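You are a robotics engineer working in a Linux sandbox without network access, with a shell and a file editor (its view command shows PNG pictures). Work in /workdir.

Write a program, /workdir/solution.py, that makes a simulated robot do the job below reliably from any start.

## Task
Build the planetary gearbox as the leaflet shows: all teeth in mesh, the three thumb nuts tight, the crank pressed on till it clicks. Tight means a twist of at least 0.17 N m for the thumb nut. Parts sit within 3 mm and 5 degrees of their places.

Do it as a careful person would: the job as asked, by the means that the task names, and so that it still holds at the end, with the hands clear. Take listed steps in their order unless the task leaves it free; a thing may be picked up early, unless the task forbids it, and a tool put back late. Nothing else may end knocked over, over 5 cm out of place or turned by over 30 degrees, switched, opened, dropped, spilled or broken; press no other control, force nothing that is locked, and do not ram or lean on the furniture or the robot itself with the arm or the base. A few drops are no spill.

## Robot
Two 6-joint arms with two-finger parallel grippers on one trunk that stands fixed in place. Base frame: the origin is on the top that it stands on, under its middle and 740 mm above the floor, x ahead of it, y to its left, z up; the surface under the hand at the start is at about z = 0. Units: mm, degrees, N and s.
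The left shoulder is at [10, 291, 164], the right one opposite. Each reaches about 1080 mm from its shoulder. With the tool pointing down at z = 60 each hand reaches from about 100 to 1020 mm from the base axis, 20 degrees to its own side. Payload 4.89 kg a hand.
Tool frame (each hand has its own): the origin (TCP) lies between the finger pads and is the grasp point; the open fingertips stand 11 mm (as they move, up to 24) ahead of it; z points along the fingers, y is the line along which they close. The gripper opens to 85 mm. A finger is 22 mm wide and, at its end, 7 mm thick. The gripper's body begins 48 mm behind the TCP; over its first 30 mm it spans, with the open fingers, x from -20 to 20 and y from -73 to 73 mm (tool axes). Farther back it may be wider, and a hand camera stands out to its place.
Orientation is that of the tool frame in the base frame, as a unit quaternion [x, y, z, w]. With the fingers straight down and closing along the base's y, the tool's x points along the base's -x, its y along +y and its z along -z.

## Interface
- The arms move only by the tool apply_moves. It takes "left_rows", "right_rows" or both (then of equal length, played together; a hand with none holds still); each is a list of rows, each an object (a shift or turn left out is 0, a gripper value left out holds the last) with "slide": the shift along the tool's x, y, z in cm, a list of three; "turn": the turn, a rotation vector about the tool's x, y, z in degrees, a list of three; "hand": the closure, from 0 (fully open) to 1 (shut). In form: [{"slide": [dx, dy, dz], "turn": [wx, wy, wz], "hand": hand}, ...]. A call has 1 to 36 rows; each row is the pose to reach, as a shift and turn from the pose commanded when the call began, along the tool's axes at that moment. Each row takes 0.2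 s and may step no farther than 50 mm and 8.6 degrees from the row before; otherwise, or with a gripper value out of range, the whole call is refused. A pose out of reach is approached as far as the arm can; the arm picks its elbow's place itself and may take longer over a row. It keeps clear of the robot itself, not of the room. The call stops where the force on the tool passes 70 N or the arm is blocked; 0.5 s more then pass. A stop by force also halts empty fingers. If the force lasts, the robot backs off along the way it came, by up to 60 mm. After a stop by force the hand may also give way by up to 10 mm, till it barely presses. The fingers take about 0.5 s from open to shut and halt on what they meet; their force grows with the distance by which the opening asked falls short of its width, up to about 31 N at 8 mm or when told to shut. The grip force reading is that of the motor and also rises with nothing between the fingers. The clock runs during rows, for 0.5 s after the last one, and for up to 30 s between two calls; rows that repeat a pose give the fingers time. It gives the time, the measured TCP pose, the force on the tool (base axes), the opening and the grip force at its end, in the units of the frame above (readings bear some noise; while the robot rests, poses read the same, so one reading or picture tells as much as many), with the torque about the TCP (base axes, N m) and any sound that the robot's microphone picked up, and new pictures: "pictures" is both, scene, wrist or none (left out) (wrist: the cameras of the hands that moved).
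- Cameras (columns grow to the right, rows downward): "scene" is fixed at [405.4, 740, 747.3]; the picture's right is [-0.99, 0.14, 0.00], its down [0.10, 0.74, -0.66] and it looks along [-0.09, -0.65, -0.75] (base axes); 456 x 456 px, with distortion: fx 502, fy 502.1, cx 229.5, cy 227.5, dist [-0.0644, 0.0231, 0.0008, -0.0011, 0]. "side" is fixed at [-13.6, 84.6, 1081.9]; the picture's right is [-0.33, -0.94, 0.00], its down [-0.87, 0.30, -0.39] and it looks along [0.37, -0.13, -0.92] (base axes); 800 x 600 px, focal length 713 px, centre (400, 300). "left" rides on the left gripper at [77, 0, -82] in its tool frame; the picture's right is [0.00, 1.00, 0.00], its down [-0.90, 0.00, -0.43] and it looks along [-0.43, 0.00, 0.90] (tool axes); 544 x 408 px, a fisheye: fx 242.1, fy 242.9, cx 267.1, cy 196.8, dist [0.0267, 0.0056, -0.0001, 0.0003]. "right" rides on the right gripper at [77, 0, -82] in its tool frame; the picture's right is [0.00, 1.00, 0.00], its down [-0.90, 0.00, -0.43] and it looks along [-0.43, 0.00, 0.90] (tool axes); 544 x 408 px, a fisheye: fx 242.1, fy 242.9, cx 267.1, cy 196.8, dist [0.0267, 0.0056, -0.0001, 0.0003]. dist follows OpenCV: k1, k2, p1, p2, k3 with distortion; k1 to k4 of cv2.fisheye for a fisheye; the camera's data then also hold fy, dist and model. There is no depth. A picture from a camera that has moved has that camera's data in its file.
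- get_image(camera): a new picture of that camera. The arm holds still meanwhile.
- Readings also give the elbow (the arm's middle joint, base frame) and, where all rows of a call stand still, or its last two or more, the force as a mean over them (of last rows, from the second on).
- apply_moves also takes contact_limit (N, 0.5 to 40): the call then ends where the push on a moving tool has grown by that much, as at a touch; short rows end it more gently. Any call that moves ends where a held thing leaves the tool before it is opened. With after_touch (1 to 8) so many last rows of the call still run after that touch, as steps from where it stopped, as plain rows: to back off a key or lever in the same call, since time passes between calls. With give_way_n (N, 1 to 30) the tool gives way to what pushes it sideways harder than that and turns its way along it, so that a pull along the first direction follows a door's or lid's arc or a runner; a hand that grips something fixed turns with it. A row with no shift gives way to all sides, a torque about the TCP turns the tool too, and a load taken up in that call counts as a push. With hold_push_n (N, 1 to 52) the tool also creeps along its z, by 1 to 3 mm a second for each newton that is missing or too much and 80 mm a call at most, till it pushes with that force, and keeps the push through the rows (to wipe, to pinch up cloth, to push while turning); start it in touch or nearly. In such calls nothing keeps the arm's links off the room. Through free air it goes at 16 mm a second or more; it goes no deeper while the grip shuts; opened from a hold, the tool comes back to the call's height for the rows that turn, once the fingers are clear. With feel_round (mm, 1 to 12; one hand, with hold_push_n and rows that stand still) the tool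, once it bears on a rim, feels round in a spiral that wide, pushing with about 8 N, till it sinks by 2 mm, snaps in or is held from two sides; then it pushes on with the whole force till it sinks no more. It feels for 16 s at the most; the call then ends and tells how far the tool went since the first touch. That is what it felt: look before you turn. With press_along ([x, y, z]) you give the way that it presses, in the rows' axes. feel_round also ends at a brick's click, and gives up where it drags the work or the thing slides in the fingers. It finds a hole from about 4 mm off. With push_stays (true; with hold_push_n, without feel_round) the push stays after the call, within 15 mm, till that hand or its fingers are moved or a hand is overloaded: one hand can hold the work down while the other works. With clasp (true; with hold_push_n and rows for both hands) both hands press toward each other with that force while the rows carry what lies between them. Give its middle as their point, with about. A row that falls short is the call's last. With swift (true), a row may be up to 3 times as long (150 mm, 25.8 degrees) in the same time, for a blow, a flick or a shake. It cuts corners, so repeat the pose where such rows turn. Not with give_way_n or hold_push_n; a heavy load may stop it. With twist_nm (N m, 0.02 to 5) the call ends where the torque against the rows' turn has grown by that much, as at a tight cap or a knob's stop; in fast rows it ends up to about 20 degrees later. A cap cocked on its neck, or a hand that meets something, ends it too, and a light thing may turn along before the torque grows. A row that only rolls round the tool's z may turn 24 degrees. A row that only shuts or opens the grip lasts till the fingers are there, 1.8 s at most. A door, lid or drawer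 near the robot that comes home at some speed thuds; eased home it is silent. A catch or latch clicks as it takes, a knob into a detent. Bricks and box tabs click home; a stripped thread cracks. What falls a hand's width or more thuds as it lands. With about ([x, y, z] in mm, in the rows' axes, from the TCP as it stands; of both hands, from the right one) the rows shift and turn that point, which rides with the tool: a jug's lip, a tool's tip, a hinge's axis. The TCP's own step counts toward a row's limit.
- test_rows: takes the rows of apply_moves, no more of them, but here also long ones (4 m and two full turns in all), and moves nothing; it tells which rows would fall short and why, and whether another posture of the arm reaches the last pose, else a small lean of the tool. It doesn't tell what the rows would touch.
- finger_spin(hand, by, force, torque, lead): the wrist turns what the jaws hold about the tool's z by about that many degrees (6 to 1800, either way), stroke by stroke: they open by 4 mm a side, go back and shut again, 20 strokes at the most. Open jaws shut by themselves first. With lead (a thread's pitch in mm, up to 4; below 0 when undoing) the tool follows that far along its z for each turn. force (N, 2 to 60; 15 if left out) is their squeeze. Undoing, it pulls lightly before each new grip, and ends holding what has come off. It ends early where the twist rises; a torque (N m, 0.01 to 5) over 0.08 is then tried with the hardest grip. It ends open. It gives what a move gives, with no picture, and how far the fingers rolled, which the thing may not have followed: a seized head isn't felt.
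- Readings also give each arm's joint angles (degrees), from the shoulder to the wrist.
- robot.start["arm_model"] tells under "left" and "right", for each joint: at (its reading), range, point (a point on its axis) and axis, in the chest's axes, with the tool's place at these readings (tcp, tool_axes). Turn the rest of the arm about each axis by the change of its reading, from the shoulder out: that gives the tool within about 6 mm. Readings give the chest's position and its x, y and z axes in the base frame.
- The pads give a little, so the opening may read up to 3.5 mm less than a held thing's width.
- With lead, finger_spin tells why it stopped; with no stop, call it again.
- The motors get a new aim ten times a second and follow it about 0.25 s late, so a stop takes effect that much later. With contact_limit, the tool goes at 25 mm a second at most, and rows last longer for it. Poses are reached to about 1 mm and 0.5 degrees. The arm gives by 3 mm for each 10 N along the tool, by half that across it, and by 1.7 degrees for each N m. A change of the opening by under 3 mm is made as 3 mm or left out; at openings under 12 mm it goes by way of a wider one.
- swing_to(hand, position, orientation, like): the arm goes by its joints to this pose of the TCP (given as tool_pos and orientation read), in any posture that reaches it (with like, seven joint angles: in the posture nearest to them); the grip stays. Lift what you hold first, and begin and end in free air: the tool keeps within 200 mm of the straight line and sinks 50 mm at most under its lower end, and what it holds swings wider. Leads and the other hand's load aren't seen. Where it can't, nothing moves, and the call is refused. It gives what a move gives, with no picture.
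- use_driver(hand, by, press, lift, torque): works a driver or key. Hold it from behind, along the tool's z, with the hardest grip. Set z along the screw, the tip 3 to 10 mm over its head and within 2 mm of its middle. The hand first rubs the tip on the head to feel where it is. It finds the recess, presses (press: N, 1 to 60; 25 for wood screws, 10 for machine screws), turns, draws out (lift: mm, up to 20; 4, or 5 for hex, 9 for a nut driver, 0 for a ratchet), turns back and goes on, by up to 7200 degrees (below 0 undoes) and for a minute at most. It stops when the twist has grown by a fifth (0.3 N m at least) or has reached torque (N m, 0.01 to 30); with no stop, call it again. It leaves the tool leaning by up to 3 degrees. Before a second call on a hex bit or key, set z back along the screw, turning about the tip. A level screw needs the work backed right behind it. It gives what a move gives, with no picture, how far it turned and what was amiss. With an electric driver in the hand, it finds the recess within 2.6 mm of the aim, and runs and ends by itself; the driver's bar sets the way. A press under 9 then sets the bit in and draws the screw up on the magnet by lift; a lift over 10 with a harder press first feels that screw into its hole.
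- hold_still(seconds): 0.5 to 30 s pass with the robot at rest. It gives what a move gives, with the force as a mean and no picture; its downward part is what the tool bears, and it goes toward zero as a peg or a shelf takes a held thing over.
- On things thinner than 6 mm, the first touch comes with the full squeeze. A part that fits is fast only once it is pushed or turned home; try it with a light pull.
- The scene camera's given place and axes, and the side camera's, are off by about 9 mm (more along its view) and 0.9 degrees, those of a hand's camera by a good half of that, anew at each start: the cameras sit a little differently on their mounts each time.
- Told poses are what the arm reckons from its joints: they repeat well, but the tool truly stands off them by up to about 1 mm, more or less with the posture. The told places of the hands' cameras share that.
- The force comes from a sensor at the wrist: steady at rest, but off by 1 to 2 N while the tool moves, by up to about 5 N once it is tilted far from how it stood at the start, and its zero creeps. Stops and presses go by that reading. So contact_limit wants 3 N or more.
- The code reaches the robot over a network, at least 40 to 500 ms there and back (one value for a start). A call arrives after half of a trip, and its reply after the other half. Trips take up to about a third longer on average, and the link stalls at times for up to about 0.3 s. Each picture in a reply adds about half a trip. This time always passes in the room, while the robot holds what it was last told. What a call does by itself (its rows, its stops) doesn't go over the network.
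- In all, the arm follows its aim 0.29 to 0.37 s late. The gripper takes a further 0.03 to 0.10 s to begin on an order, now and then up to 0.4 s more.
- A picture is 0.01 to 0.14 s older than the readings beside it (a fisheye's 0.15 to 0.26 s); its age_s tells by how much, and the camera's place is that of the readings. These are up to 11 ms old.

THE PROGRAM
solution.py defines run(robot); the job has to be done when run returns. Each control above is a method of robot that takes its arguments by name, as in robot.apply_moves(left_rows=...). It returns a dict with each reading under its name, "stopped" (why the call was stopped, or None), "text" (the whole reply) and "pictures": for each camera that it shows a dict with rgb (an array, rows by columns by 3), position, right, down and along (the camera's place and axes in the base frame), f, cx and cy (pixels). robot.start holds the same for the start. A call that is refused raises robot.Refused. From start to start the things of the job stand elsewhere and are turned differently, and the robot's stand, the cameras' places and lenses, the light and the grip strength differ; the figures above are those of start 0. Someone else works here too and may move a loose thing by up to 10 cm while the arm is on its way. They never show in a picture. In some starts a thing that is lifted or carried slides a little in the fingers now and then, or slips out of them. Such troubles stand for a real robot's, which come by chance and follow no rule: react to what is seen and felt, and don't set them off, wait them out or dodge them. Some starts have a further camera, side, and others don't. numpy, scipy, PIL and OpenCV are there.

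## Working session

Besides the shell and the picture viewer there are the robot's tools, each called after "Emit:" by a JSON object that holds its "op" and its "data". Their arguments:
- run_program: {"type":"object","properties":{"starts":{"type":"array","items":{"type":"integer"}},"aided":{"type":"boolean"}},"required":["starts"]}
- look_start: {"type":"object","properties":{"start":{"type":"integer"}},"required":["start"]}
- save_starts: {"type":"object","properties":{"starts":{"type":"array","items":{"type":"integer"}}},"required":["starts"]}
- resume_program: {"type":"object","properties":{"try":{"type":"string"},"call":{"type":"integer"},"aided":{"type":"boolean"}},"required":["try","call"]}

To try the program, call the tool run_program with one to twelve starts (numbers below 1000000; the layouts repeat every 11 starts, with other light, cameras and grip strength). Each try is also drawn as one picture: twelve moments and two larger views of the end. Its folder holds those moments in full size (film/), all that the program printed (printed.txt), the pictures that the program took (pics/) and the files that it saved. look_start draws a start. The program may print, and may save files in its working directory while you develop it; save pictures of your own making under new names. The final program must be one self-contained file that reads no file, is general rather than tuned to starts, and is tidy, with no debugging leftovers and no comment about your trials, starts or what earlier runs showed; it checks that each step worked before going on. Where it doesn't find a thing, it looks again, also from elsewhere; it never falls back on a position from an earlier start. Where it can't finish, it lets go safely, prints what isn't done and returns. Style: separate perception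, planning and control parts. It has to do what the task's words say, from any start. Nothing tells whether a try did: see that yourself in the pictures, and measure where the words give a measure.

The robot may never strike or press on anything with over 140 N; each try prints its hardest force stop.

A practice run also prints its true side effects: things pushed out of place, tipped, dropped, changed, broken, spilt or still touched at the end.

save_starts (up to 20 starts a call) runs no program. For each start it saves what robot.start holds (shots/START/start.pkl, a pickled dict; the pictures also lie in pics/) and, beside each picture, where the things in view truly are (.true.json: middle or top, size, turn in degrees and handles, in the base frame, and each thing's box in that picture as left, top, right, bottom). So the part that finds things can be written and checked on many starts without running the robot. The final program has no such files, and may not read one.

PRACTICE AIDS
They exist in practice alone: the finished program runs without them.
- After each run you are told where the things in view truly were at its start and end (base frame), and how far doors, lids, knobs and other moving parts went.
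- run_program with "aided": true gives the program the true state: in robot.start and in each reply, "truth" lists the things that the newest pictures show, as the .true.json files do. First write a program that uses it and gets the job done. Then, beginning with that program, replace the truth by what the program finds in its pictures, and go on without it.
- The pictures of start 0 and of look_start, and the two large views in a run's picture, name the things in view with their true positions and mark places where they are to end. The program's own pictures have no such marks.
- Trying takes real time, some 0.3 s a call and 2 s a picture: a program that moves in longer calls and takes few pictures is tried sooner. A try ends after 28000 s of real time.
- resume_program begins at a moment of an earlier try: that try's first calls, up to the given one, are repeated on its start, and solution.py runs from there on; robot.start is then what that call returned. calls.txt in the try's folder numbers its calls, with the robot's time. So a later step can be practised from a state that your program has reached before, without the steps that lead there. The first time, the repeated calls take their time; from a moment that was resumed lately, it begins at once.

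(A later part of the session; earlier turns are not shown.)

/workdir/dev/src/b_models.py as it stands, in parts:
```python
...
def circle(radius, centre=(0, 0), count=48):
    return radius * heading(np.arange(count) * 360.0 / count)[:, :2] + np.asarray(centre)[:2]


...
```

```bash
cd /workdir; cat dev/src/c_perception.py dev/load.py dev/vis.py dev/t1.py dev/lib0.py
```

```text
# ======================================================================================================
# Perception
# ======================================================================================================

@dataclass
class Mount:
    """How a hand camera sits on its tool: as the robot tells it, and the correction found by calibration."""
    told: np.ndarray
    correction: np.ndarray = field(default_factory=lambda: np.eye(4))


def camera_pose(picture):
    result = pose(picture['position'])
    axes = np.stack([picture['right'], picture['down'], picture['along']], 1)
    result[:3, :3] = Rotation.from_matrix(axes).as_matrix()
    return result


def sample(image, pixels):
    """Interpolated values of an image at pixels of any shape (..., 2)."""
    flat = np.asarray(pixels, np.float32).reshape(-1, 2)
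    padded = np.resize(flat, (len(flat) // 256 + 1, 256, 2))
    values = cv2.remap(image, padded, None, cv2.INTER_LINEAR, borderMode=cv2.BORDER_CONSTANT)
    return values.reshape(-1, *image.shape[2:])[:len(flat)].reshape(*pixels.shape[:-1], *image.shape[2:])


class View:
    """One picture of a hand's fisheye camera, scaled so that the bare table is white with a brightness of 1."""

    def __init__(self, picture, mount, opening):
        self.mount, self.opening = mount, opening
        self.told = camera_pose(picture)
        self.tool = self.told @ inverse(mount.told)
        self.focal = np.array([picture['f'], picture.get('fy', picture['f'])])
        self.middle = np.array([picture['cx'], picture['cy']])
        self.distortion = np.array(picture['dist'], float)[:4]
        rgb = np.asarray(picture['rgb'], np.float32)
        self.free = self._free_pixels(rgb)
        self.image = rgb / self._table_colour(rgb[self.free > 0][::7])
        self.hue, self.saturation, self.value = cv2.split(
            cv2.cvtColor(cv2.GaussianBlur(self.image, (0, 0), 0.7), cv2.COLOR_RGB2HSV))
        self._likeness = {}

    @property
    def camera(self):
        return self.told @ self.mount.correction

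    @property
    def eye(self):
        return self.camera[:3, 3]

    def _free_pixels(self, rgb):
        """Mask of the pixels that lie inside the lens's circle and do not show the gripper."""
        height, width = rgb.shape[:2]
        pixels = np.stack(np.meshgrid(np.arange(0, width, 2), np.arange(0, height, 2)), -1) + 0.5
        to_tool = inverse(self.tool)
        rays = (self.rays(pixels) @ to_tool[:3, :3].T).reshape(-1, 3).astype(np.float32)
        free = np.linalg.norm((pixels - self.middle) / self.focal, axis=-1).ravel() < 1.1
        for low, high in gripper_boxes(self.opening):
            near, far = box_crossing(transform(to_tool, self.eye).astype(np.float32), rays, low - 0.7, high + 0.7)
            free &= near >= far
        mask = cv2.resize(free.reshape(pixels.shape[:2]).astype(np.float32), (width, height),
                          interpolation=cv2.INTER_NEAREST)
        return cv2.erode(mask, np.ones((3, 3)), borderValue=0)

    @staticmethod
    def _table_colour(colours):
        value = colours.max(1)
        grey = (value - colours.min(1) < 0.27 * value) & (value > 0.6 * np.percentile(value, 85))
        return np.median(colours[grey] if grey.sum() > 50 else colours, 0) + 1.0

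    def _bend(self, angle):
        return 1.0 + np.polyval([*self.distortion[::-1], 0.0], angle * angle)

    def lens(self, points):
        """Pixels of points given in the camera's frame."""
        off_axis = np.hypot(points[..., 0], points[..., 1]) + 1e-9
        angle = np.arctan2(off_axis, points[..., 2])
        return self.middle + self.focal * points[..., :2] * (angle * self._bend(angle) / off_axis)[..., None]

    def project(self, points):
        return self.lens(transform(inverse(self.camera), points))

    def rays(self, pixels):
        bent = (pixels - self.middle) / self.focal
        size = np.linalg.norm(bent, axis=-1) + 1e-9
        angle = size
        for _ in range(4):
            angle = size / self._bend(angle)
        local = np.concatenate([bent * (np.sin(angle) / size)[..., None], np.cos(angle)[..., None]], -1)
        return local @ self.camera[:3, :3].T

    def on_level(self, pixels, z):
        """Where the rays through these pixels meet a level plane."""
        rays = self.rays(np.asarray(pixels, float))
        return self.eye + rays * ((z - self.eye[2]) / np.minimum(rays[..., 2], -1e-3))[..., None]

    def sees(self, points):
        return sample(self.free, self.project(points)) > 0.99

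    def pixels_per_mm(self, point):
        return self.focal[0] / np.linalg.norm(point - self.eye)

    def likeness(self, colour):
        """Map of how much each pixel looks like a part of this colour, from 0 to 1."""
        if colour not in self._likeness:
            self._likeness[colour] = self._compute_likeness(colour).astype(np.float32)
        return self._likeness[colour]

    def _compute_likeness(self, colour):
        vivid = ramp(self.saturation, 0.2, 0.42) * ramp(self.saturation * self.value, 0.04, 0.1)
        if colour == 'dark':
            return ramp(self.value, 0.62, 0.4) * (1 - ramp(self.saturation * self.value, 0.14, 0.24))
        if colour == 'black':
            return ramp(self.value / self._background(), 0.75, 0.5) * (1 - ramp(self.saturation * self.value, 0.1, 0.18))
        if colour == 'white':
            return ramp(self.value / self._background(), 1.06, 1.18) * (1 - vivid)
        if colour == 'steel':
            smooth = cv2.medianBlur(np.clip(self.image * 140, 0, 255).astype(np.uint8), 35) / 140.0
            return ramp(np.linalg.norm(self.image - smooth, axis=2), 0.05, 0.25)
        return vivid * ramp(np.abs(wrap(self.hue - colour)), 17.0, 9.0)

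    def _background(self):
        """Brightness of the table round each pixel."""
        table_like = (self.free > 0) & (self.saturation < 0.2) & (self.value > 0.5)
        small = (np.where(table_like, np.minimum(self.value, 1.8), 1.0)[::4, ::4] * 140).astype(np.uint8)
        return cv2.resize(cv2.medianBlur(small, 27), self.value.shape[::-1]).astype(np.float32) / 140.0

    def edge_feature(self, colour, crease):
        """Map that is higher on the inner side of a part's edge than on the outer side."""
        if colour in ('dark', 'black'):
            return 1.0 / (self.value + 0.1)
        if colour == 'white':
            return (self.value * (1.0 - self.saturation) + 0.05) ** 2
        return (self.likeness(colour) * self.value if crease else self.likeness(colour)) + 0.2


# ---- Fitting a model's edges to pictures -------------------------------------------------------------

@dataclass
class Edges:
    """Points on a model (in its frame) with the pixels where the picture shows them."""
    view: View
    points: np.ndarray
    pixels: np.ndarray
    normals: np.ndarray
    sought: int

    def misfit(self, model_to_camera):
        return ((self.view.lens(transform(model_to_camera, self.points)) - self.pixels) * self.normals).sum(1)


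@dataclass
class Fit:
    pose: np.ndarray
    support: float      # share of the model's visible edge points that lie on an edge of the picture
    count: int          # number of those points


def depths(thing, view, pixels):
    to_thing = inverse(thing.pose)
    return thing.kind.solid.hit(transform(to_thing, view.eye), view.rays(pixels) @ to_thing[:3, :3].T)


def visible_edges(thing, view, others, with_creases):
    """The model's edge points that the view should show: points, pixels, outward normals, crease or outline."""
    solid = thing.kind.solid
    eye = transform(inverse(thing.pose), view.eye)
    to_eye, sides = eye[:2] - solid.points[:, :2], solid.corners
    facing = [sides[:, k] * to_eye[:, 1] - sides[:, k + 1] * to_eye[:, 0] for k in (0, 2)]
    index = np.flatnonzero(facing[0] * facing[1] <= 0)
    pixels = view.project(transform(thing.pose, solid.points[index]))
    tangents = view.project(transform(thing.pose, solid.points[index] + 0.2 * solid.along[index])) - pixels
    distance = np.linalg.norm(solid.points[index] - eye, axis=1)
    normals = unit(tangents)[:, ::-1] * (1, -1)
    keep = np.linalg.norm(tangents, axis=1) > 0.06 * view.focal[0] / distance
    keep &= np.minimum(sample(view.free, pixels + 2 * normals), sample(view.free, pixels - 2 * normals)) > 0.99
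    index, pixels, normals, distance = index[keep], pixels[keep], normals[keep], distance[keep]

    ahead, behind = (depths(thing, view, pixels + side * normals) for side in (0.7, -0.7))
    outline = np.isfinite(ahead) != np.isfinite(behind)
    outward = np.where(np.isfinite(ahead), -1.0, 1.0)
    crease = np.zeros(len(index), bool)
    if with_creases:
        to_local = thing.pose[:3, :3]
        sunk = [solid.points[index, 2] - eye[2] - np.minimum(depths(thing, view, pixels + side * normals), 1e4)
                * (view.rays(pixels + side * normals) @ to_local)[:, 2] for side in (2.0, -2.0)]
        level = [np.abs(drop) < 0.55 for drop in sunk]
        crease = solid.on_top[index] & ~outline & ((level[0] & (sunk[1] > 0.7)) | (level[1] & (sunk[0] > 0.7)))
        outward = np.where(crease, np.where(level[0], -1.0, 1.0), outward)
    keep = outline | crease
    index, pixels, distance, crease = index[keep], pixels[keep], distance[keep], crease[keep]
    normals = (normals * outward[:, None])[keep]

    keep = np.isfinite(depths(thing, view, pixels - 2.5 * normals))
    keep &= crease | np.isinf(depths(thing, view, pixels + 3.0 * normals))
    for other in others:
        for side in (-2.5, 2.5):
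            depth = depths(other, view, pixels + side * normals)
            keep &= np.isinf(depth) if other.kind.colour == thing.kind.colour else depth > distance - 1.0
    return solid.points[index[keep]], pixels[keep], normals[keep], crease[keep]


def find_edges(thing, view, reach, others=()):
    """Searches across each of the model's edges, `reach` pixels either way, for that edge in the picture."""
    points, pixels, normals, crease = visible_edges(thing, view, others, thing.kind.creases and reach <= 4)
    if not len(points):
        return Edges(view, points, pixels, normals, 0)
    offsets = np.arange(-reach - 2.5, reach + 2.51, 0.5)
    lines = pixels[:, None] + offsets[None, :, None] * normals[:, None]
    colours = sample(view.image, lines)
    slope = ndimage.gaussian_filter1d(np.linalg.norm(colours[:, 2:] - colours[:, :-2], axis=2), 1.0, axis=1)[:, 3:-3]
    feature = sample(view.edge_feature(thing.kind.colour, False), lines)
    if crease.any():
        feature[crease] = sample(view.edge_feature(thing.kind.colour, True), lines[crease])
    drop = (1.0 - feature[:, 8:] / np.maximum(feature[:, :-8], 1e-3))[:, 1:-1]
    free = sample(view.free, lines)
    offsets = offsets[5:-5]
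    before, here, after = slope[:, :-2], slope[:, 1:-1], slope[:, 2:]
    usable = (here >= before) & (here > after) & (drop > 0.15) & (np.minimum(free[:, 9:-1], free[:, 1:-9]) > 0.5)
    score = usable * drop * np.sqrt(here) * (1.0 - 0.3 * (offsets / reach) ** 2)
    best = np.arange(len(points)), score.argmax(1)
    peak = offsets[best[1]] + 0.25 * (before - after)[best] / np.minimum((before - 2 * here + after)[best], -1e-6)
    found = score[best] > 0
    return Edges(view, points[found], (pixels + peak[:, None] * normals)[found], normals[found], len(points))


def nudged(frame, change, pivot):
    """The pose shifted by change[:3] and turned by change[3:6] about the point `pivot` of its own frame."""
    return shifted(turned_about(frame, transform(frame, pivot), change[3:6]), change[:3])


def refine(kinds, start, views, spread, others=(), reaches=(6, 3, 2, 2), expected=None):
    """Fits the pose shared by rigidly joined models. `spread` tells how far the three shifts and three turns may
    plausibly lie from the expected pose."""
    expected = start if expected is None else expected
    pivot = kinds[0].solid.skin.mean(0) * UP
    change = np.zeros(7)
    change[:3] = transform(start, pivot) - transform(expected, pivot)
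    change[3:6] = turn_of(start @ inverse(expected))
    spread = np.array([*spread, 0.3])       # the last unknown is how far blur moves all edges outward
    found = []

    def misfits(values):
        placed = nudged(expected, values, pivot)
        return [edges.misfit(to_camera @ placed) + values[6] for edges, to_camera in found]

    def residuals(values, softness):
        weighted = [np.sign(misfit) * np.sqrt(np.log1p((misfit / softness) ** 2)) * softness
                    / (0.8 * np.sqrt(max(len(misfit), 150) / 150)) for misfit in misfits(values)]
        return np.concatenate(weighted + [values / spread])

    for reach in reaches:
        placed = nudged(expected, change, pivot)
        found = [(find_edges(Thing(kind, placed), view, reach, others), inverse(view.camera))
                 for view in views for kind in kinds]
        change = least_squares(residuals, change, args=(0.3 * reach,), x_scale=np.minimum(spread, 1), max_nfev=8).x
    count = sum(int((np.abs(misfit) < 1.0).sum()) for misfit in misfits(change))
    return Fit(nudged(expected, change, pivot), count / max(1, sum(edges.sought for edges, _ in found)), count)


def calibrate(mount, views, plate):
    """Finds the mount's correction from views of the base plate. Returns the plate's fit."""
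    values = np.zeros(8)
    spread = np.array([8.0, 8.0, 15.0, 1.0, 1.0, 1.0, 50.0, 50.0])
    found = []

    def misfits(trial):
        correction, placed = pose(trial[:3], trial[3:6]), shifted(plate, (*trial[6:], 0))
        return np.concatenate([edges.misfit(inverse(edges.view.told @ correction) @ placed) for edges in found])

    for reach in (36, 18, 8, 4, 2, 2):
        found = [find_edges(Thing(BASE, shifted(plate, (*values[6:], 0))), view, reach) for view in views]
        values = least_squares(lambda trial: np.r_[misfits(trial), trial / spread], values,
                               loss='soft_l1', f_scale=0.1 * reach, max_nfev=20).x
        mount.correction = pose(values[:3], values[3:6])
    count = int((np.abs(misfits(values)) < 1.0).sum())
    return Fit(shifted(plate, (*values[6:], 0)), count / max(1, sum(edges.sought for edges in found)), count)


# ---- Finding a part's pose without a close guess ----------------------------------------------------

def match_silhouette(kind, guess, view, radius):
    """Slides the model's silhouette up to `radius` mm over the part's colour. Returns the score and the pose."""
    points = transform(guess, kind.solid.skin)
    centre = points.mean(0)
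    scale = view.pixels_per_mm(centre)
    pixels = np.round(view.project(points)).astype(int)
    margin = int(radius * scale) + 2
    low, high = pixels.min(0) - 3, pixels.max(0) + 4
    if (high - low).max() > 900 or not view.sees(points[::20]).any():
        return -np.inf, guess
    shape = np.zeros((high - low)[::-1], np.float32)
    shape[pixels[:, 1] - low[1], pixels[:, 0] - low[0]] = 1.0
    shape = cv2.morphologyEx(shape, cv2.MORPH_CLOSE, np.ones((int(1.5 * scale) + 2,) * 2), borderValue=0)
    evidence = (2.0 * view.likeness(kind.colour) - 1.0) * view.free
    window = cv2.warpAffine(evidence, np.c_[np.eye(2), margin - low], tuple(int(n) for n in high - low + 2 * margin))
    _, score, _, corner = cv2.minMaxLoc(cv2.matchTemplate(window, shape, cv2.TM_CCORR))
    moved = view.on_level(view.project(centre) + np.array(corner) - margin, centre[2])
    return score / scale ** 2, shifted(guess, moved - centre)


def resting_poses(kind):
    """Ways in which a part can lie on the table, each with the turn about the vertical that repeats it."""
    def resting(turn):
        points = transform(pose(turn=turn), kind.solid.skin)
        return pose((0, 0, -points[:, 2].min()), turn)

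    ways = [(np.eye(4), kind.period)]
    if kind is CRANK:
        ways += [(pose((0, 0, 12.0), (0, 6.0, 0)) @ pose(turn=(side * 90.0, 0, 0)), 360) for side in (1, -1)]
    return ways


def locate(kind, near, views, radius=25.0, others=()):
    """Best pose of a part that lies on the table within `radius` of a point; the last view is the closest."""
    matches = []
    for way, period in resting_poses(kind):
        step = 5.0 if kind in (RING, BRIDGE, PLANET, SUN) else 10.0
        for yaw in np.arange(0, max(period, 1), step):
            guess = upright(0, 0, 0, yaw) @ way
            guess = shifted(guess, (np.asarray(near) - Thing(kind, guess).centre) * (1, 1, 0))
            matches.append(match_silhouette(kind, guess, views[-1], radius))
    matches.sort(key=lambda match: -match[0])
    fits = []
    for score, guess in matches[:3]:
        if score > 0.3 * kind.area[0] and score > 0.8 * matches[0][0]:
            guess = match_silhouette(kind, guess, views[-1], 4.0)[1]
            fits.append(refine([kind], guess, views, (20, 20, 0.8, 0.01, 0.01, 20), others))
    return max(fits, key=lambda fit: fit.support, default=None)


def locate_studs(plate, views, others=()):
    """The base's pose, given where its plate is: tries every turn and fits the best one."""
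    turns = np.arange(-60.0, 60.0, 1.0)
    axis = (STUD_PLACES[:, None] + np.linspace(40.0, 56.0, 6)[:, None] * UP).reshape(-1, 3)
    points = np.array([transform(plate @ upright(0, 0, 0, turn), axis) for turn in turns])
    score = sum(sample(view.likeness('steel') * view.free, view.project(points)).sum(1) for view in views)
    best = turns[ndimage.gaussian_filter1d(score, 1.0, mode='wrap').argmax()]
    return refine([BASE, STUDS], plate @ upright(0, 0, 0, best), views, (5, 5, 0.8, 0.01, 0.01, 5), others, (4, 3, 2))
import glob,pickle,sys,time
_src=''.join(open(f).read() for f in sorted(glob.glob('/workdir/dev/src/*.py')))
open('/tmp/_all.py','w').write(_src)
exec(compile(_src,'/tmp/_all.py','exec'))
import vis
np.set_printoptions(suppress=True,precision=2,linewidth=170)
def overlay(view,things,size=300,pad=14,others=(),reach=2):
    es=[visible_edges(t,view,others,t.kind.creases) for t in things]
    uv=np.vstack([e[1] for e in es]); cr=np.concatenate([e[3] for e in es])
    if not len(uv): return np.zeros((10,10,3),np.uint8)
    lo=np.maximum(uv.min(0).astype(int)-pad,0); hi=uv.max(0).astype(int)+pad
    sc=size/max(hi-lo)
    rgb=np.clip(view.image*170*(0.6+0.4*view.free[...,None]),0,255).astype(np.uint8)
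    im=cv2.resize(rgb[lo[1]:hi[1],lo[0]:hi[0]],None,fx=sc,fy=sc,interpolation=cv2.INTER_CUBIC)
    for p,c in zip((uv-lo+.5)*sc-.5,cr):
        x,y=np.round(p).astype(int)
        if 0<=y<im.shape[0] and 0<=x<im.shape[1]: im[max(y-1,0):y+1,max(x-1,0):x+1]=(255,0,255) if c else (0,255,0)
    return im
def show(T): return f'{T[:3,3].round(2)} yaw {yaw_of(T):.2f} tilt {tilt_of(T):.2f}'
import numpy as np, cv2, pickle
def rect(pic, f=500, size=(900,700), R=None):
    """pinhole view of a fisheye picture"""
    K=np.array([[pic['f'],0,pic['cx']],[0,pic['fy'],pic['cy']],[0,0,1]])
    P=np.array([[f,0,size[0]/2],[0,f,size[1]/2],[0,0,1]])
    m1,m2=cv2.fisheye.initUndistortRectifyMap(K,np.array(pic['dist'],float),np.eye(3) if R is None else R,P,size,cv2.CV_32FC1)
    return cv2.remap(pic['rgb'],m1,m2,cv2.INTER_CUBIC)
def save(name,img): cv2.imwrite('/workdir/dev/v/'+name+'.png',np.ascontiguousarray(img[...,::-1]))
def tile(ims,n):
    H=max(i.shape[0] for i in ims);W=max(i.shape[1] for i in ims)
    m=np.zeros((H*((len(ims)+n-1)//n),W*n,3),np.uint8)
    for k,i in enumerate(ims): m[(k//n)*H:(k//n)*H+i.shape[0],(k%n)*W:(k%n)*W+i.shape[1]]=i
    return m
def project(pic,P):
    P=np.asarray(P,float); d=P-pic['position']
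    x=d@pic['right'];y=d@pic['down'];z=d@pic['along']
    r=np.hypot(x,y)+1e-9; th=np.arctan2(r,z); k=pic['dist']; t2=th*th
    td=th*(1+t2*(k[0]+t2*(k[1]+t2*(k[2]+t2*k[3]))))
    return np.stack([pic['cx']+pic['f']*td*x/r,pic['cy']+pic['fy']*td*y/r],-1)
def plane(pic,o,u,v,w,h,s):
    a,b=np.meshgrid((np.arange(int(w*s))+.5)/s-w/2,(np.arange(int(h*s))+.5)/s-h/2)
    uv=project(pic,np.array(o)+a[...,None]*np.array(u)+b[...,None]*np.array(v)).astype(np.float32)
    return cv2.remap(pic['rgb'],uv[...,0],uv[...,1],cv2.INTER_CUBIC)
def aim(pic,P,w,n=300):
    """pinhole zoom toward point P covering w mm"""
    P=np.array(P,float); z=P-pic['position']; z/=np.linalg.norm(z)
    x=np.cross(z,[0,0,1.]) if abs(z[2])<0.995 else -np.array(pic['right']); x/=np.linalg.norm(x); y=np.cross(z,x)
    return plane(pic,P,x,y,w,w,n/w)
from load import *
L=pickle.load(open('../runs/006_start6/log.pkl','rb'))
M={}
for h in HANDS:
    ms=[]
    for p in L:
        if p['hand']==h:
            T=np.eye(4);T[:3,:3]=p['tool'][1];T[:3,3]=p['tool'][0]; ms.append(inverse(T)@camera_pose(p))
    print(h,np.mean([m[:3,3] for m in ms],0),np.std([m[:3,3] for m in ms],0)); M[h]=Mount(ms[1])
def views(t,h): return [View(p,M[h],85) for p in L if p['tag']==t and p['hand']==h]
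ims=[]
for h in HANDS:
    t0=time.time(); vs=views('base',h); t1=time.time(); f=calibrate(M[h],vs,upright(276,0)); print(h,show(f.pose),f.support,M[h].correction[:3,3],turn_of(M[h].correction),t1-t0,time.time()-t1)
    vs=views('base',h)
    for sub in (vs,vs[:2],vs[2:4],vs[4:6]):
        g=locate_studs(f.pose,sub); print('  studs',show(g.pose),g.support)
    ims.append(overlay(vs[2],[Thing(BASE,g.pose),Thing(STUDS,g.pose)],400))
for t,k,h,c in (('ring',RING,'left',(329,190)),('carrier',CARRIER,'left',(543,327)),('planet',PLANET,'left',(490,408)),('sun',SUN,'left',(139,118)),('spacer',SPACER,'right',(429,-234)),('bridge',BRIDGE,'right',(375,-357)),('nut',NUT,'right',(313,-169)),('crank',CRANK,'right',(245,-285))):
    vs=views(t,h)
    for i in range(0,len(vs)-1,2):
        t0=time.time(); f=locate(k,(*c,0),vs[i:i+2]); print(t,show(f.pose) if f else None,f and round(f.support,2),f and f.count,round(time.time()-t0,2))
    if f and t in('ring','bridge','sun'): ims.append(overlay(vs[2],[Thing(k,f.pose)],400))
ims.append(np.clip(vs[0].image*170*(0.5+0.5*vs[0].free[...,None]),0,255).astype(np.uint8))
vis.save('a',vis.tile(ims,3))
import numpy as np, pickle, time, os, sys
from scipy.spatial.transform import Rotation as Rot

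def down(yaw=0.0, tilt=0.0):
    return Rot.from_euler('z', yaw, degrees=True).as_matrix() @ Rot.from_euler('y', -tilt, degrees=True).as_matrix() @ np.diag([-1.0, 1.0, -1.0])

class Bot:
    def __init__(s, robot):
        s.r = robot; s.last = robot.start; s.n = 0; s.log = []
        s.cmd = {h: s.pose(h) for h in ('left','right')}
    def pose(s, h):
        return np.array(s.last[h+'_tool_pos'], float), Rot.from_quat(s.last[h+'_orientation']).as_matrix()
    def call(s, name, **kw):
        r = getattr(s.r, name)(**kw)
        if 'left_tool_pos' in r or 'right_tool_pos' in r:
            s.last = {**s.last, **r}
        return r
    def rows(s,h,poses):
        p0,R0=s.cmd[h]
        return [dict(slide=list(R0.T@(np.array(p,float)-p0)/10), turn=list(Rot.from_matrix(R0.T@R).as_rotvec(degrees=True))) for p,R in poses]
    def test(s,h,poses):
        return s.r.test_rows(**{h+'_rows':s.rows(h,poses)})['text']
    def go(s, h, p, R=None, hand=None, step=45., hold=0, **kw):
        p0, R0 = s.cmd[h]
        if R is None: R = R0
        d = R0.T @ (np.array(p, float) - p0); w = Rot.from_matrix(R0.T @ R).as_rotvec(degrees=True)
        n = int(max(1, np.ceil(np.linalg.norm(d)/step), np.ceil(np.linalg.norm(w)/8.3)))
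        rows = [dict(slide=list(d*k/n/10), turn=list(w*k/n)) for k in list(range(1, n+1))+[n]*hold]
        if hand is not None:
            for r in rows: r['hand'] = hand
        r = s.call('apply_moves', **{h+'_rows': rows}, **kw)
        s.cmd[h]=(np.array(p,float),R)
        if r['stopped'] or np.linalg.norm(s.pose(h)[0]-p)>4:
            print('stopped', r['stopped'], s.pose(h)[0], [l for l in r['text'].split('\n') if 'short' in l]); s.cmd[h]=s.pose(h)
        return r
    def grip(s,h,w):
        return s.call('apply_moves', **{h+'_rows':[dict(hand=float(np.clip(1-w/85,0,1)))]})
    def snap(s, h, tag=''):
        r = s.call('get_image', camera=h)
        pic = dict(r['pictures'][h])
        if h in ('left', 'right'):
            pic['tool'] = s.pose(h); pic['width']=s.last[h+'_grip_width']
        pic['tag'] = tag; pic['hand'] = h; pic['truth'] = r.get('truth')
        s.log.append(pic)
        return pic
    def save(s, name='log.pkl'):
        pickle.dump(s.log, open(name, 'wb'))
def yaw_of(R): return np.degrees(np.arctan2(-R[1,0],-R[0,0]))
np.set_printoptions(suppress=True, precision=2, linewidth=160)
```

View /workdir/start0/pics/000_side.png

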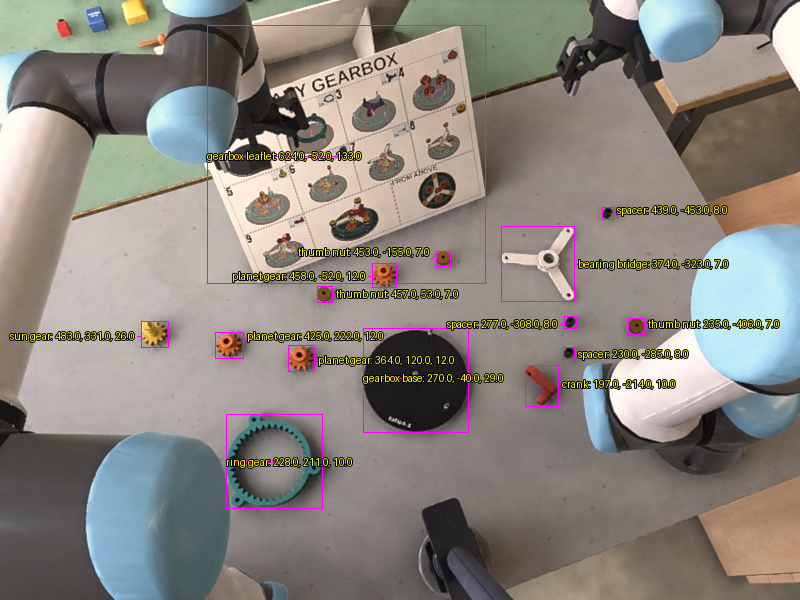

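```bash
cd /workdir; python -c "
import pickle,json
s=pickle.load(open('shots/0/start.pkl','rb'))
print(s.keys())
import pprint
pprint.pprint(s['arm_model'],width=200)
print(s['text'][:1500])
"; ls shots/0 shots/0/pics; cat shots/0/pics/*side*.true.json | head -c 3500
```

```text
dict_keys(['stopped', 'text', 'clock', 'left_tool_pos', 'left_orientation', 'left_contact_force', 'left_wrist_torque', 'left_grip_width', 'left_gripper_force', 'left_joint angles', 'left_elbow', 'right_tool_pos', 'right_orientation', 'right_contact_force', 'right_wrist_torque', 'right_grip_width', 'right_gripper_force', 'right_joint angles', 'right_elbow', 'chest position', 'chest axes', 'pictures', 'arm_model'])
{'left': {'at': [21.2, 12.62, 0.0, 83.54, 96.13, 90.0, 21.2],
          'axis': [[0.0, 0.0, -1.0], [0.3616, 0.9323, 0.0], [0.0, 0.0, 0.0], [0.3616, 0.9323, 0.0], [-0.3616, -0.9323, 0.0], [0.9323, -0.3616, -0.0005], [0.0004, -0.0002, 1.0]],
          'point': [[60.0, 420.0, 0.0], [10.1, 291.3, 0.0], [10.1, 291.3, 0.0], [144.0, 379.9, 414.8], [507.4, 239.0, 372.7], [461.5, 120.6, 372.7], [554.7, 84.4, 272.7]],
          'range': [[-170.0, 170.0], [-95.0, 112.0], [0.0, 0.0], [2.0, 164.0], [-66.0, 273.0], [-170.0, 170.0], [-175.0, 175.0]],
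          'slides': [False, False, False, False, False, False, False],
          'tcp': [554.6, 84.5, 130.6],
          'tool_axes': [[-1.0, -0.0001, 0.0004], [-0.0001, 1.0, 0.0002], [-0.0004, 0.0002, -1.0]]},
 'right': {'at': [-15.79, -3.45, 0.0, 105.96, 102.49, 90.0, -15.79],
           'axis': [[0.0, 0.0, 1.0], [0.2721, 0.9623, 0.0], [0.0, 0.0, 0.0], [0.2721, 0.9623, 0.0], [-0.2721, -0.9623, 0.0], [-0.9623, 0.2721, 0.0004], [-0.0004, 0.0, -1.0]],
           'point': [[60.0, -420.0, 0.0], [97.5, -287.2, 0.0], [97.5, -287.2, 0.0], [37.3, -406.3, 424.3], [405.6, -510.4, 339.3], [440.1, -388.2, 339.3], [536.3, -415.4, 239.3]],
           'range': [[-170.0, 170.0], [-95.0, 112.0], [0.0, 0.0], [2.0, 164.0], [-66.0, 273.0], [-170.0, 170.0], [-175.0, 175.0]],
           'slides': [False, False, False, False, False, False, False],
           'tcp': [536.3, -415.4, 97.2],
           'tool_axes': [[-1.0, -0.0001, 0.0004], [-0.0001, 1.0, 0.0], [-0.0004, 0.0, -1.0]]}}
clock: 0.0
left_tool_pos: [554.6, 84.2, 294.8]
left_orientation: [0.0, 1.0, 0.0, 0.0]
left_contact_force: [0.0, 0.0, 0.0]
left_wrist_torque: [0.0, 0.0, 0.0]
left_grip_width: 85.2
left_gripper_force: 0.0
left_joint angles: [21.2, 12.6, 0.0, 83.5, 96.1, 90.0, 21.2]
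left_elbow: [144.0, 380.2, 579.1]
right_tool_pos: [536.2, -415.5, 261.3]
right_orientation: [0.0, 1.0, 0.0, 0.0]
right_contact_force: [0.0, 0.0, 0.0]
right_wrist_torque: [0.0, 0.0, 0.0]
right_grip_width: 85.2
right_gripper_force: 0.1
right_joint angles: [-15.8, -3.4, 0.0, 106.0, 102.5, 90.0, -15.8]
right_elbow: [37.0, -405.9, 588.0]
chest position: [-0.2, -0.0, 164.0]
chest axes: [[1.0, 0.0, 0.0], [0.0, 1.0, 0.0], [0.0, 0.0, 1.0]]
shots/0:
pics
start.pkl

shots/0/pics:
000_left.json
000_left.png
000_left.true.json
000_right.json
000_right.png
000_right.true.json
000_scene.json
000_scene.png
000_scene.true.json
000_side.json
000_side.png
000_side.true.json
{"time_s": 0.0, "things": [{"name": "gearbox base", "centre": [270.0, -40.0, 29.0], "size": [164.0, 164.0, 58.0], "yaw": -129.0, "tilt": 0, "foot_top_z": [0.0, 58.0], "box": [363, 328, 468, 432]}, {"name": "ring gear", "centre": [228.0, 211.0, 10.0], "size": [138.0, 140.0, 20.0], "yaw": -87.0, "tilt": 0, "foot_top_z": [0.0, 20.0], "box": [226, 414, 322, 508]}, {"name": "planet carrier", "centre": [278.0, 391.0, 14.0], "size": [82.0, 74.0, 28.0], "yaw": 121.0, "tilt": 0, "foot_top_z": [0.0, 28.0]}, {"name": "planet gear", "centre": [364.0, 120.0, 12.0], "size": [41.0, 41.0, 24.0], "yaw": 125.0, "tilt": 0, "foot_top_z": [0.0, 24.0], "box": [288, 345, 314, 371]}, {"name": "planet gear", "centre": [458.0, -52.0, 12.0], "size": [41.0, 41.0, 24.0], "yaw": 120.0, "tilt": 0, "foot_top_z": [0.0, 24.0], "box": [372, 263, 396, 287]}, {"name": "planet gear", "centre": [425.0, 222.0, 12.0], "size": [41.0, 41.0, 24.0], "yaw": -76.0, "tilt": 0, "foot_top_z": [0.0, 24.0], "box": [215, 332, 243, 358]}, {"name": "sun gear", "centre": [483.0, 331.0, 26.0], "size": [41.0, 41.0, 52.0], "yaw": 122.0, "tilt": 0, "foot_top_z": [0.0, 52.0], "box":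 [141, 321, 168, 347]}, {"name": "spacer", "centre": [277.0, -308.0, 8.0], "size": [15.0, 14.0, 15.0], "yaw": -152.0, "tilt": 0, "foot_top_z": [0.0, 15.0], "box": [564, 316, 576, 328]}, {"name": "spacer", "centre": [439.0, -453.0, 8.0], "size": [15.0, 14.0, 15.0], "yaw": -97.0, "tilt": 0, "foot_top_z": [0.0, 15.0], "box": [602, 207, 613, 219]}, {"name": "spacer", "centre": [230.0, -285.0, 8.0], "size": [15.0, 14.0, 15.0], "yaw": -114.0, "tilt": 0, "foot_top_z": [0.0, 15.0], "box": [563, 347, 574, 359]}, {"name": "bearing bridge", "centre": [374.0, -323.0, 7.0], "size": [137.0, 121.0, 14.0], "yaw": 96.0, "tilt": 0, "foot_top_z": [0.0, 14.0], "box": [501, 226, 574, 301]}, {"name": "thumb nut", "centre": [457.0, 53.0, 7.0], "size": [24.0, 23.0, 13.0], "yaw": 112.0, "tilt": 0, "foot_top_z": [0.0, 13.0], "box": [317, 286, 332, 302]}, {"name": "thumb nut", "centre": [235.0, -406.0, 7.0], "size": [24.0, 23.0, 13.0], "yaw": 118.0, "tilt": 0, "foot_top_z": [0.0, 13.0], "box": [628, 318, 644, 334]}, {"name": "thumb nut", "centre": [453.0, -155.0, 7.0], "size": [24.0, 23.0, 13.0], "yaw": -26.0, "tilt": 0, "foot_top_z": [0.0, 13.0], "box": [436, 251, 450, 266]}, {"name": "crank", "centre": [197.0, -214.0, 10.0], "size": [58.0, 24.0, 36.0], "yaw": -153.0, "tilt": 90, "foot_top_z": [-5.0, 25.0], "box": [525, 365, 558, 406]}, {"name": "gearbox leaflet", "centre": [624.0, -52.0, 133.0], "size": [420.0, 193.0, 265.0], "yaw": -86.0, "tilt": 0, "foot_top_z": [0.0, 265.0], "box": [207, 25, 485, 283]}]}
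```

```bash
cd /workdir; cat > dev/lay.py <<'E'
import json,glob,numpy as np,pickle
def truth(k): 
    f=sorted(glob.glob(f'/workdir/shots/{k}/pics/*.true.json'))[0]
    return json.load(open(f))['things']
if __name__=='__main__':
  import cv2
  ims=[]
  for k in range(11):
    im=np.full((340,560,3),255,np.uint8)
    def px(x,y): return int(280-y*.45),int(325-x*.45)
    for s in (1,-1):
        cv2.circle(im,px(60,420*s),int(75*.45),(0,0,0),1); cv2.circle(im,px(60,420*s),int(258*.45),(200,200,200),1)
    cv2.circle(im,px(0,0),20,(0,0,0),1)
    s=pickle.load(open(f'shots/{k}/start.pkl','rb'))
    for h in('left','right'): cv2.drawMarker(im,px(*s[h+'_tool_pos'][:2]),(255,0,255),0,8)
    col={'gearbox base':(40,40,40),'ring gear':(128,128,0),'planet carrier':(160,40,110),'planet gear':(0,120,255),'sun gear':(0,220,220),'spacer':(0,0,0),'bearing bridge':(170,170,170),'thumb nut':(0,130,170),'crank':(0,0,255)}
    for t in truth(k):
        c=t['centre']
        if 'leaf' in t['name']:
            cv2.polylines(im,[np.array([px(*p) for p in cv2.boxPoints(((c[0],c[1]),(420,193),t['yaw']))])],True,(0,150,0),1)
        else: cv2.circle(im,px(*c[:2]),int(max(t['size'][:2])*.45/2),col[t['name']],2 if t['size'][0]>70 else -1)
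    cv2.putText(im,str(k),(5,20),0,.7,(0,0,0),2); cv2.rectangle(im,(0,0),(559,339),(0,0,0),1)
    ims.append(im)
  ims.append(ims[0]*0)
  cv2.imwrite('dev/v/lay.png',np.vstack([np.hstack(ims[i:i+3]) for i in range(0,12,3)]))
E
python dev/lay.py; python - <<'E'
import sys; sys.path.insert(0,'/workdir/dev')
from lay import *
for a,b in ((0,11),(1,12),(4,15)):
    A,B=truth(a),truth(b)
    print(a,b,[(x['name'][:6],x['centre'],y['centre'],x['yaw'],y['yaw']) for x,y in zip(A,B)][:4])
    for k in (a,b):
        s=pickle.load(open(f'/workdir/shots/{k}/start.pkl','rb')); print(s['left_tool_pos'],s['right_tool_pos'],s['arm_model']['left']['point'][0],s['arm_model']['right']['point'][0],s['chest position'])
E
```

```text
0 11 [('gearbo', [270.0, -40.0, 29.0], [270.0, -40.0, 29.0], -129.0, -129.0), ('ring g', [228.0, 211.0, 10.0], [228.0, 211.0, 10.0], -87.0, -87.0), ('planet', [278.0, 391.0, 14.0], [278.0, 391.0, 14.0], 121.0, 121.0), ('planet', [364.0, 120.0, 12.0], [364.0, 120.0, 12.0], 125.0, 125.0)]
[554.6, 84.2, 294.8] [536.2, -415.5, 261.3] [60.0, 420.0, 0.0] [60.0, -420.0, 0.0] [-0.2, -0.0, 164.0]
[539.0, 156.0, 317.5] [641.6, -490.3, 261.4] [60.0, 420.0, 0.0] [60.0, -420.0, 0.0] [-0.1, -0.0, 164.1]
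1 12 [('gearbo', [297.0, 93.0, 29.0], [297.0, 93.0, 29.0], -81.0, -81.0), ('ring g', [318.0, 296.0, 10.0], [318.0, 296.0, 10.0], -87.0, -87.0), ('planet', [259.0, 439.0, 14.0], [259.0, 439.0, 14.0], -177.0, -177.0), ('planet', [443.0, 202.0, 12.0], [443.0, 202.0, 12.0], -74.0, -74.0)]
[532.7, 175.5, 294.5] [556.9, -251.7, 302.4] [60.0, 420.0, 0.0] [60.0, -420.0, 0.0] [-0.1, 0.1, 164.0]
[607.4, 262.3, 277.1] [607.3, -261.1, 245.0] [60.0, 420.0, 0.0] [60.0, -420.0, 0.0] [-0.1, 0.2, 164.1]
4 15 [('gearbo', [207.0, -31.0, 29.0], [207.0, -31.0, 29.0], 177.0, 177.0), ('ring g', [94.0, 180.0, 10.0], [94.0, 180.0, 10.0], -42.0, -42.0), ('planet', [182.0, 520.0, 14.0], [182.0, 520.0, 14.0], -103.0, -103.0), ('planet', [375.0, -86.0, 12.0], [375.0, -86.0, 12.0], 158.0, 158.0)]
[536.3, 165.0, 337.4] [553.9, -359.2, 245.5] [60.0, 420.0, 0.0] [60.0, -420.0, 0.0] [0.1, 0.0, 163.9]
[550.1, 111.2, 267.1] [496.3, -261.6, 292.0] [60.0, 420.0, 0.0] [60.0, -420.0, 0.0] [-0.1, -0.1, 164.0]
```

View /workdir/dev/v/lay.png

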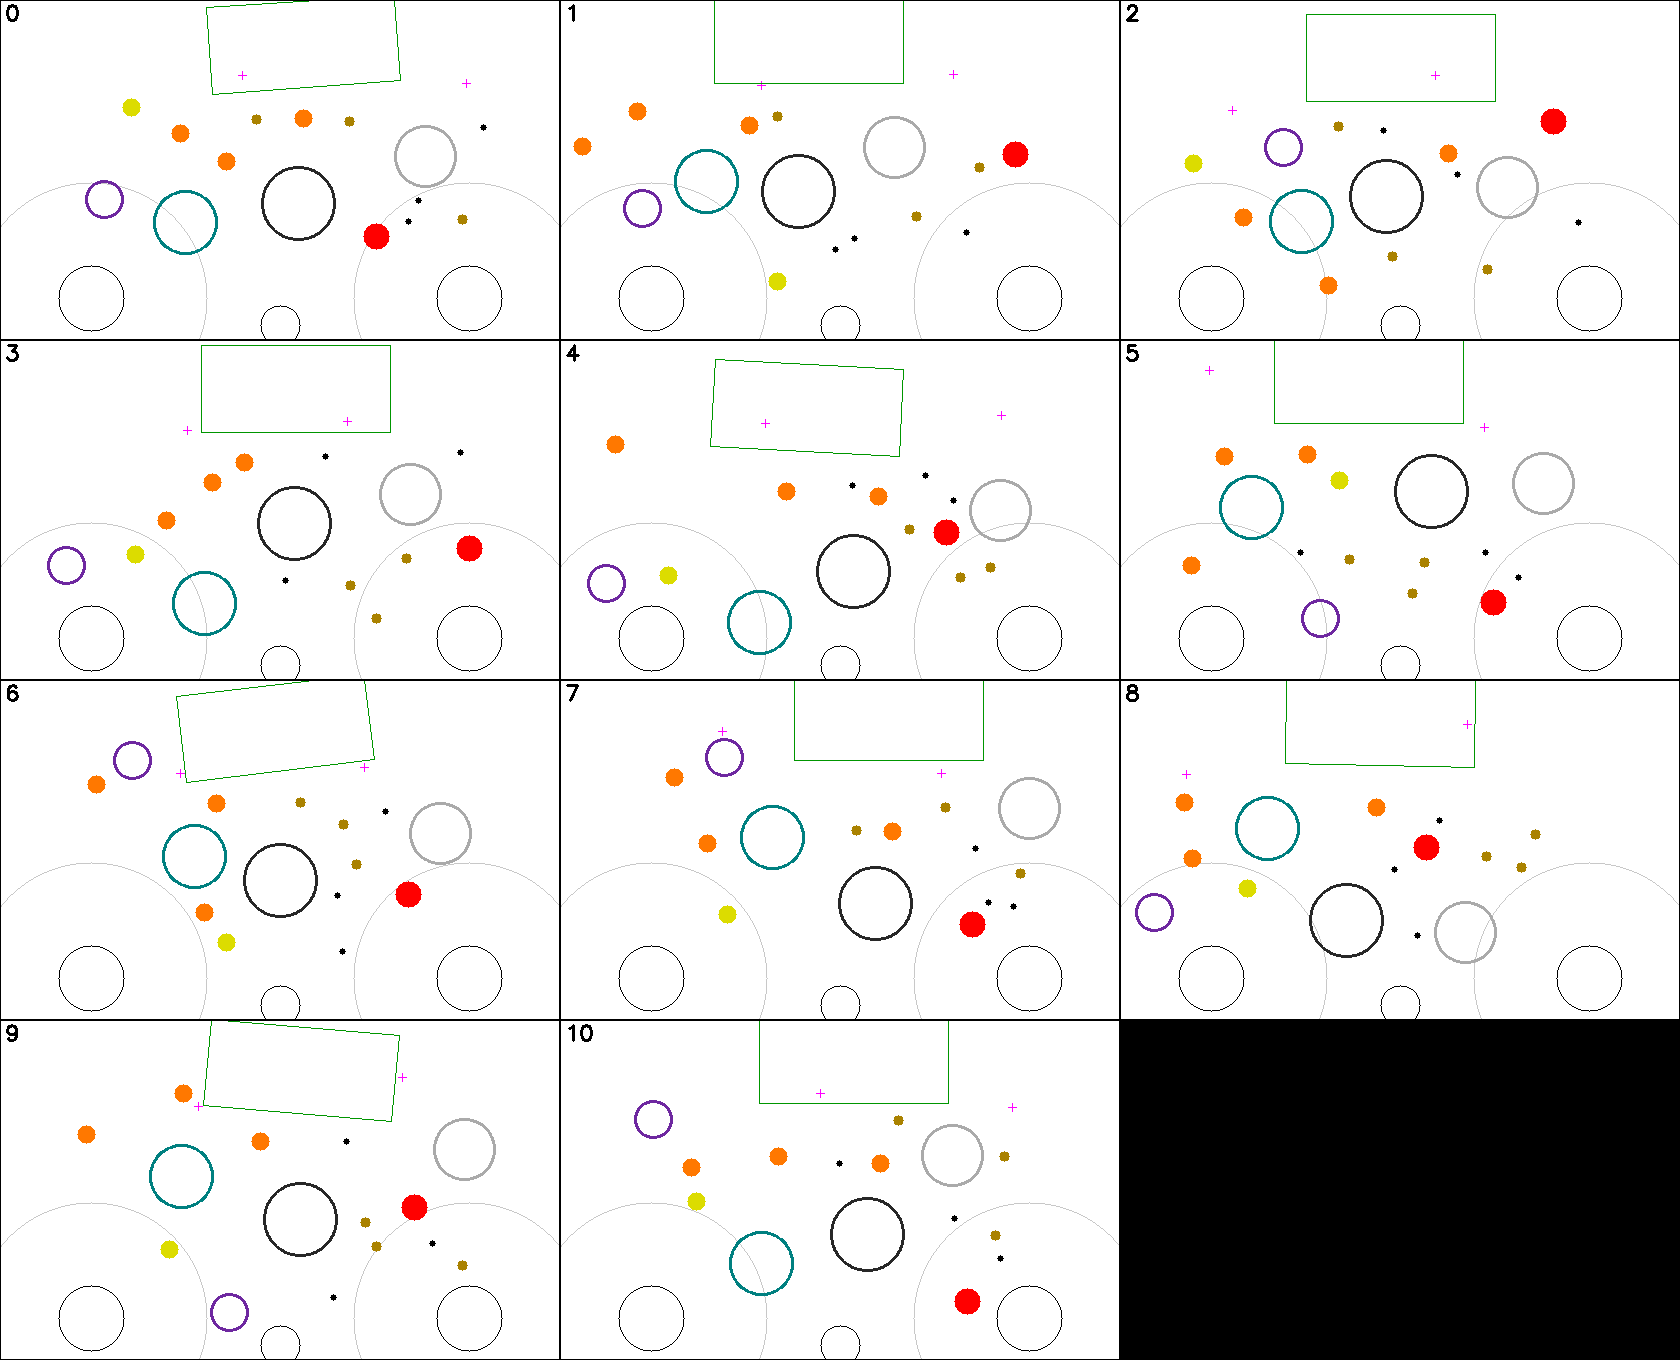

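```bash
cd /workdir; df -h . | tail -1; ls runs/006_start6 runs/006_start6/film | head -40; du -sh runs/*; python - <<'E'
import pickle,numpy as np
for k in range(20):
    s=pickle.load(open(f'/workdir/shots/{k}/start.pkl','rb'))
    print(k,{c:np.round(p['position']).tolist() for c,p in s['pictures'].items() if c in('scene','side')})
E
```

```text
/dev/vda        252G  1.7G   80G   2% /
runs/006_start6:
calls.txt
film
film.png
log.pkl
pics
printed.txt
solution.py

runs/006_start6/film:
00_0s.png
01_21s.png
02_42s.png
03_63s.png
04_89s.png
05_115s.png
06_137s.png
07_176s.png
08_225s.png
09_283s.png
10_354s.png
11_437s.png
17M	runs/002_start0
76M	runs/003_start0
19M	runs/004_start0
17M	runs/005_start0
73M	runs/006_start6
0 {'scene': [405.0, 740.0, 747.0], 'side': [-14.0, 85.0, 1082.0]}
1 {'scene': [52.0, -225.0, 1136.0], 'side': [219.0, 426.0, 1506.0]}
2 {'scene': [316.0, -787.0, 683.0], 'side': [-21.0, 178.0, 1097.0]}
3 {'scene': [1144.0, 421.0, 1060.0], 'side': [-24.0, -61.0, 1080.0]}
4 {'scene': [162.0, 848.0, 786.0], 'side': [2.0, -50.0, 1130.0]}
5 {'scene': [66.0, -718.0, 668.0], 'side': [-62.0, 19.0, 1415.0]}
6 {'scene': [174.0, -788.0, 772.0], 'side': [37.0, -77.0, 1142.0]}
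7 {'scene': [159.0, -841.0, 761.0], 'side': [70.0, -91.0, 1139.0]}
8 {'scene': [1188.0, 463.0, 1017.0], 'side': [71.0, 228.0, 1094.0]}
9 {'scene': [1088.0, -536.0, 1086.0], 'side': [78.0, 116.0, 1127.0]}
10 {'scene': [1231.0, -173.0, 1055.0], 'side': [90.0, -827.0, 568.0]}
11 {'scene': [-87.0, 4.0, 837.0], 'side': [125.0, 127.0, 1169.0]}
12 {'scene': [51.0, -167.0, 1139.0], 'side': [-118.0, 328.0, 1472.0]}
13 {'scene': [764.0, 455.0, 905.0], 'side': [43.0, 97.0, 1123.0]}
14 {'scene': [4.0, 69.0, 1080.0], 'side': [598.0, 244.0, 1080.0]}
15 {'scene': [157.0, -773.0, 691.0], 'side': [8.0, -121.0, 1122.0]}
16 {'scene': [115.0, 45.0, 1073.0], 'side': [604.0, 51.0, 1414.0]}
17 {'scene': [926.0, 388.0, 752.0], 'side': [16.0, 82.0, 1122.0]}
18 {'scene': [1142.0, -419.0, 1137.0], 'side': [38.0, 39.0, 1107.0]}
19 {'scene': [930.0, 113.0, 806.0], 'side': [-83.0, -38.0, 1431.0]}
```

View /workdir/runs/006_start6/film.png

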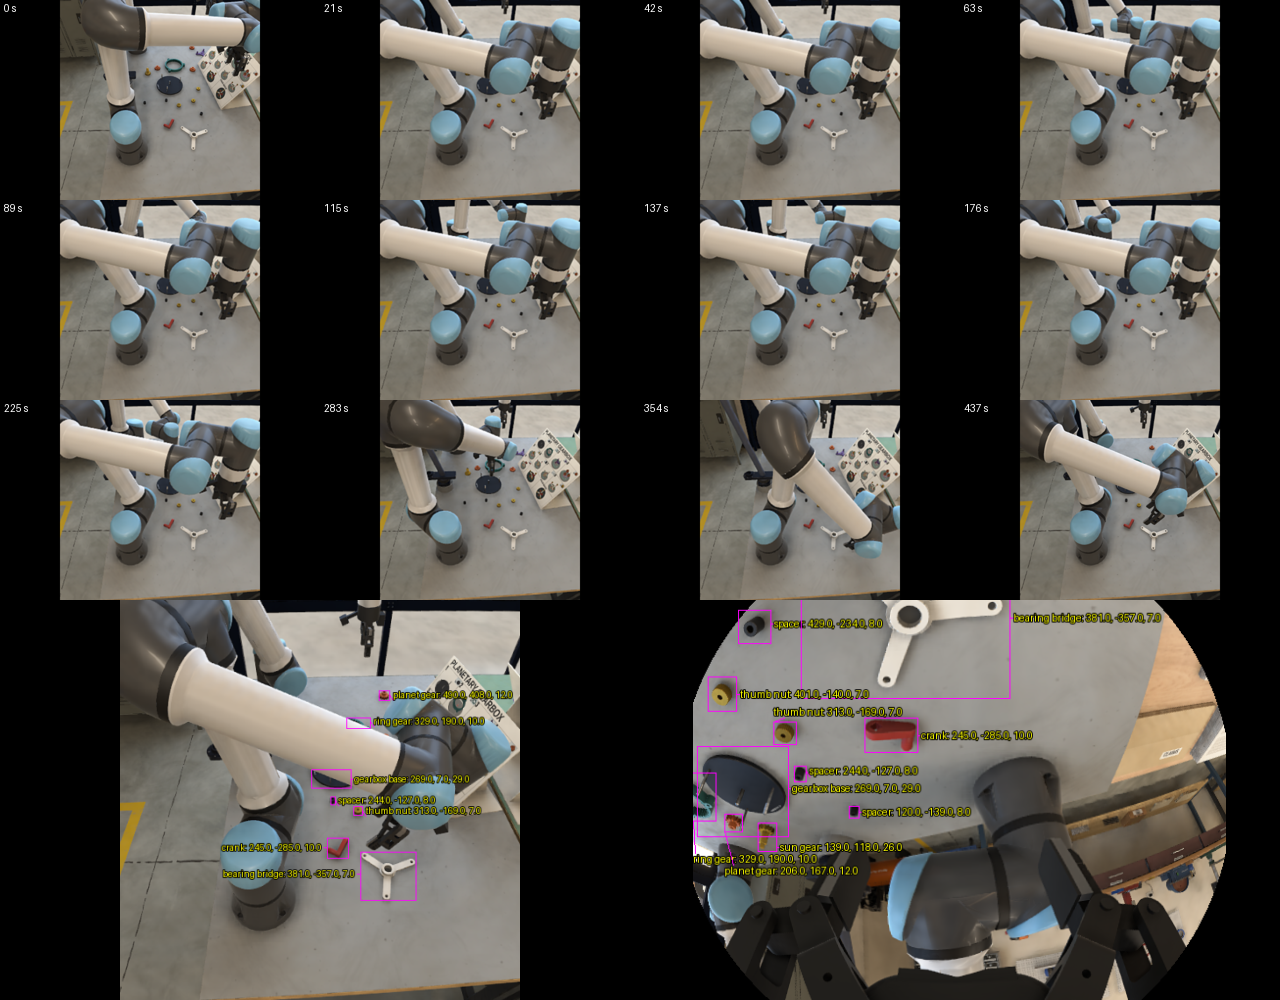

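```bash
cd /workdir; python - <<'E'
import cv2,numpy as np,glob
ims=[]
for f in ['runs/006_start6/film/11_437s.png','runs/006_start6/film/02_42s.png']+sorted(glob.glob('runs/003_start0/film/*'))[1:11:3]:
    im=cv2.imread(f); print(im.shape); ims.append(cv2.resize(im,(520,520),interpolation=cv2.INTER_CUBIC))
cv2.imwrite('dev/v/a.png',np.vstack([np.hstack(ims[:3]),np.hstack(ims[3:6])]))
E
```

```text
(400, 640, 3)
(400, 640, 3)
(400, 640, 3)
(400, 640, 3)
(400, 640, 3)
(400, 640, 3)
```

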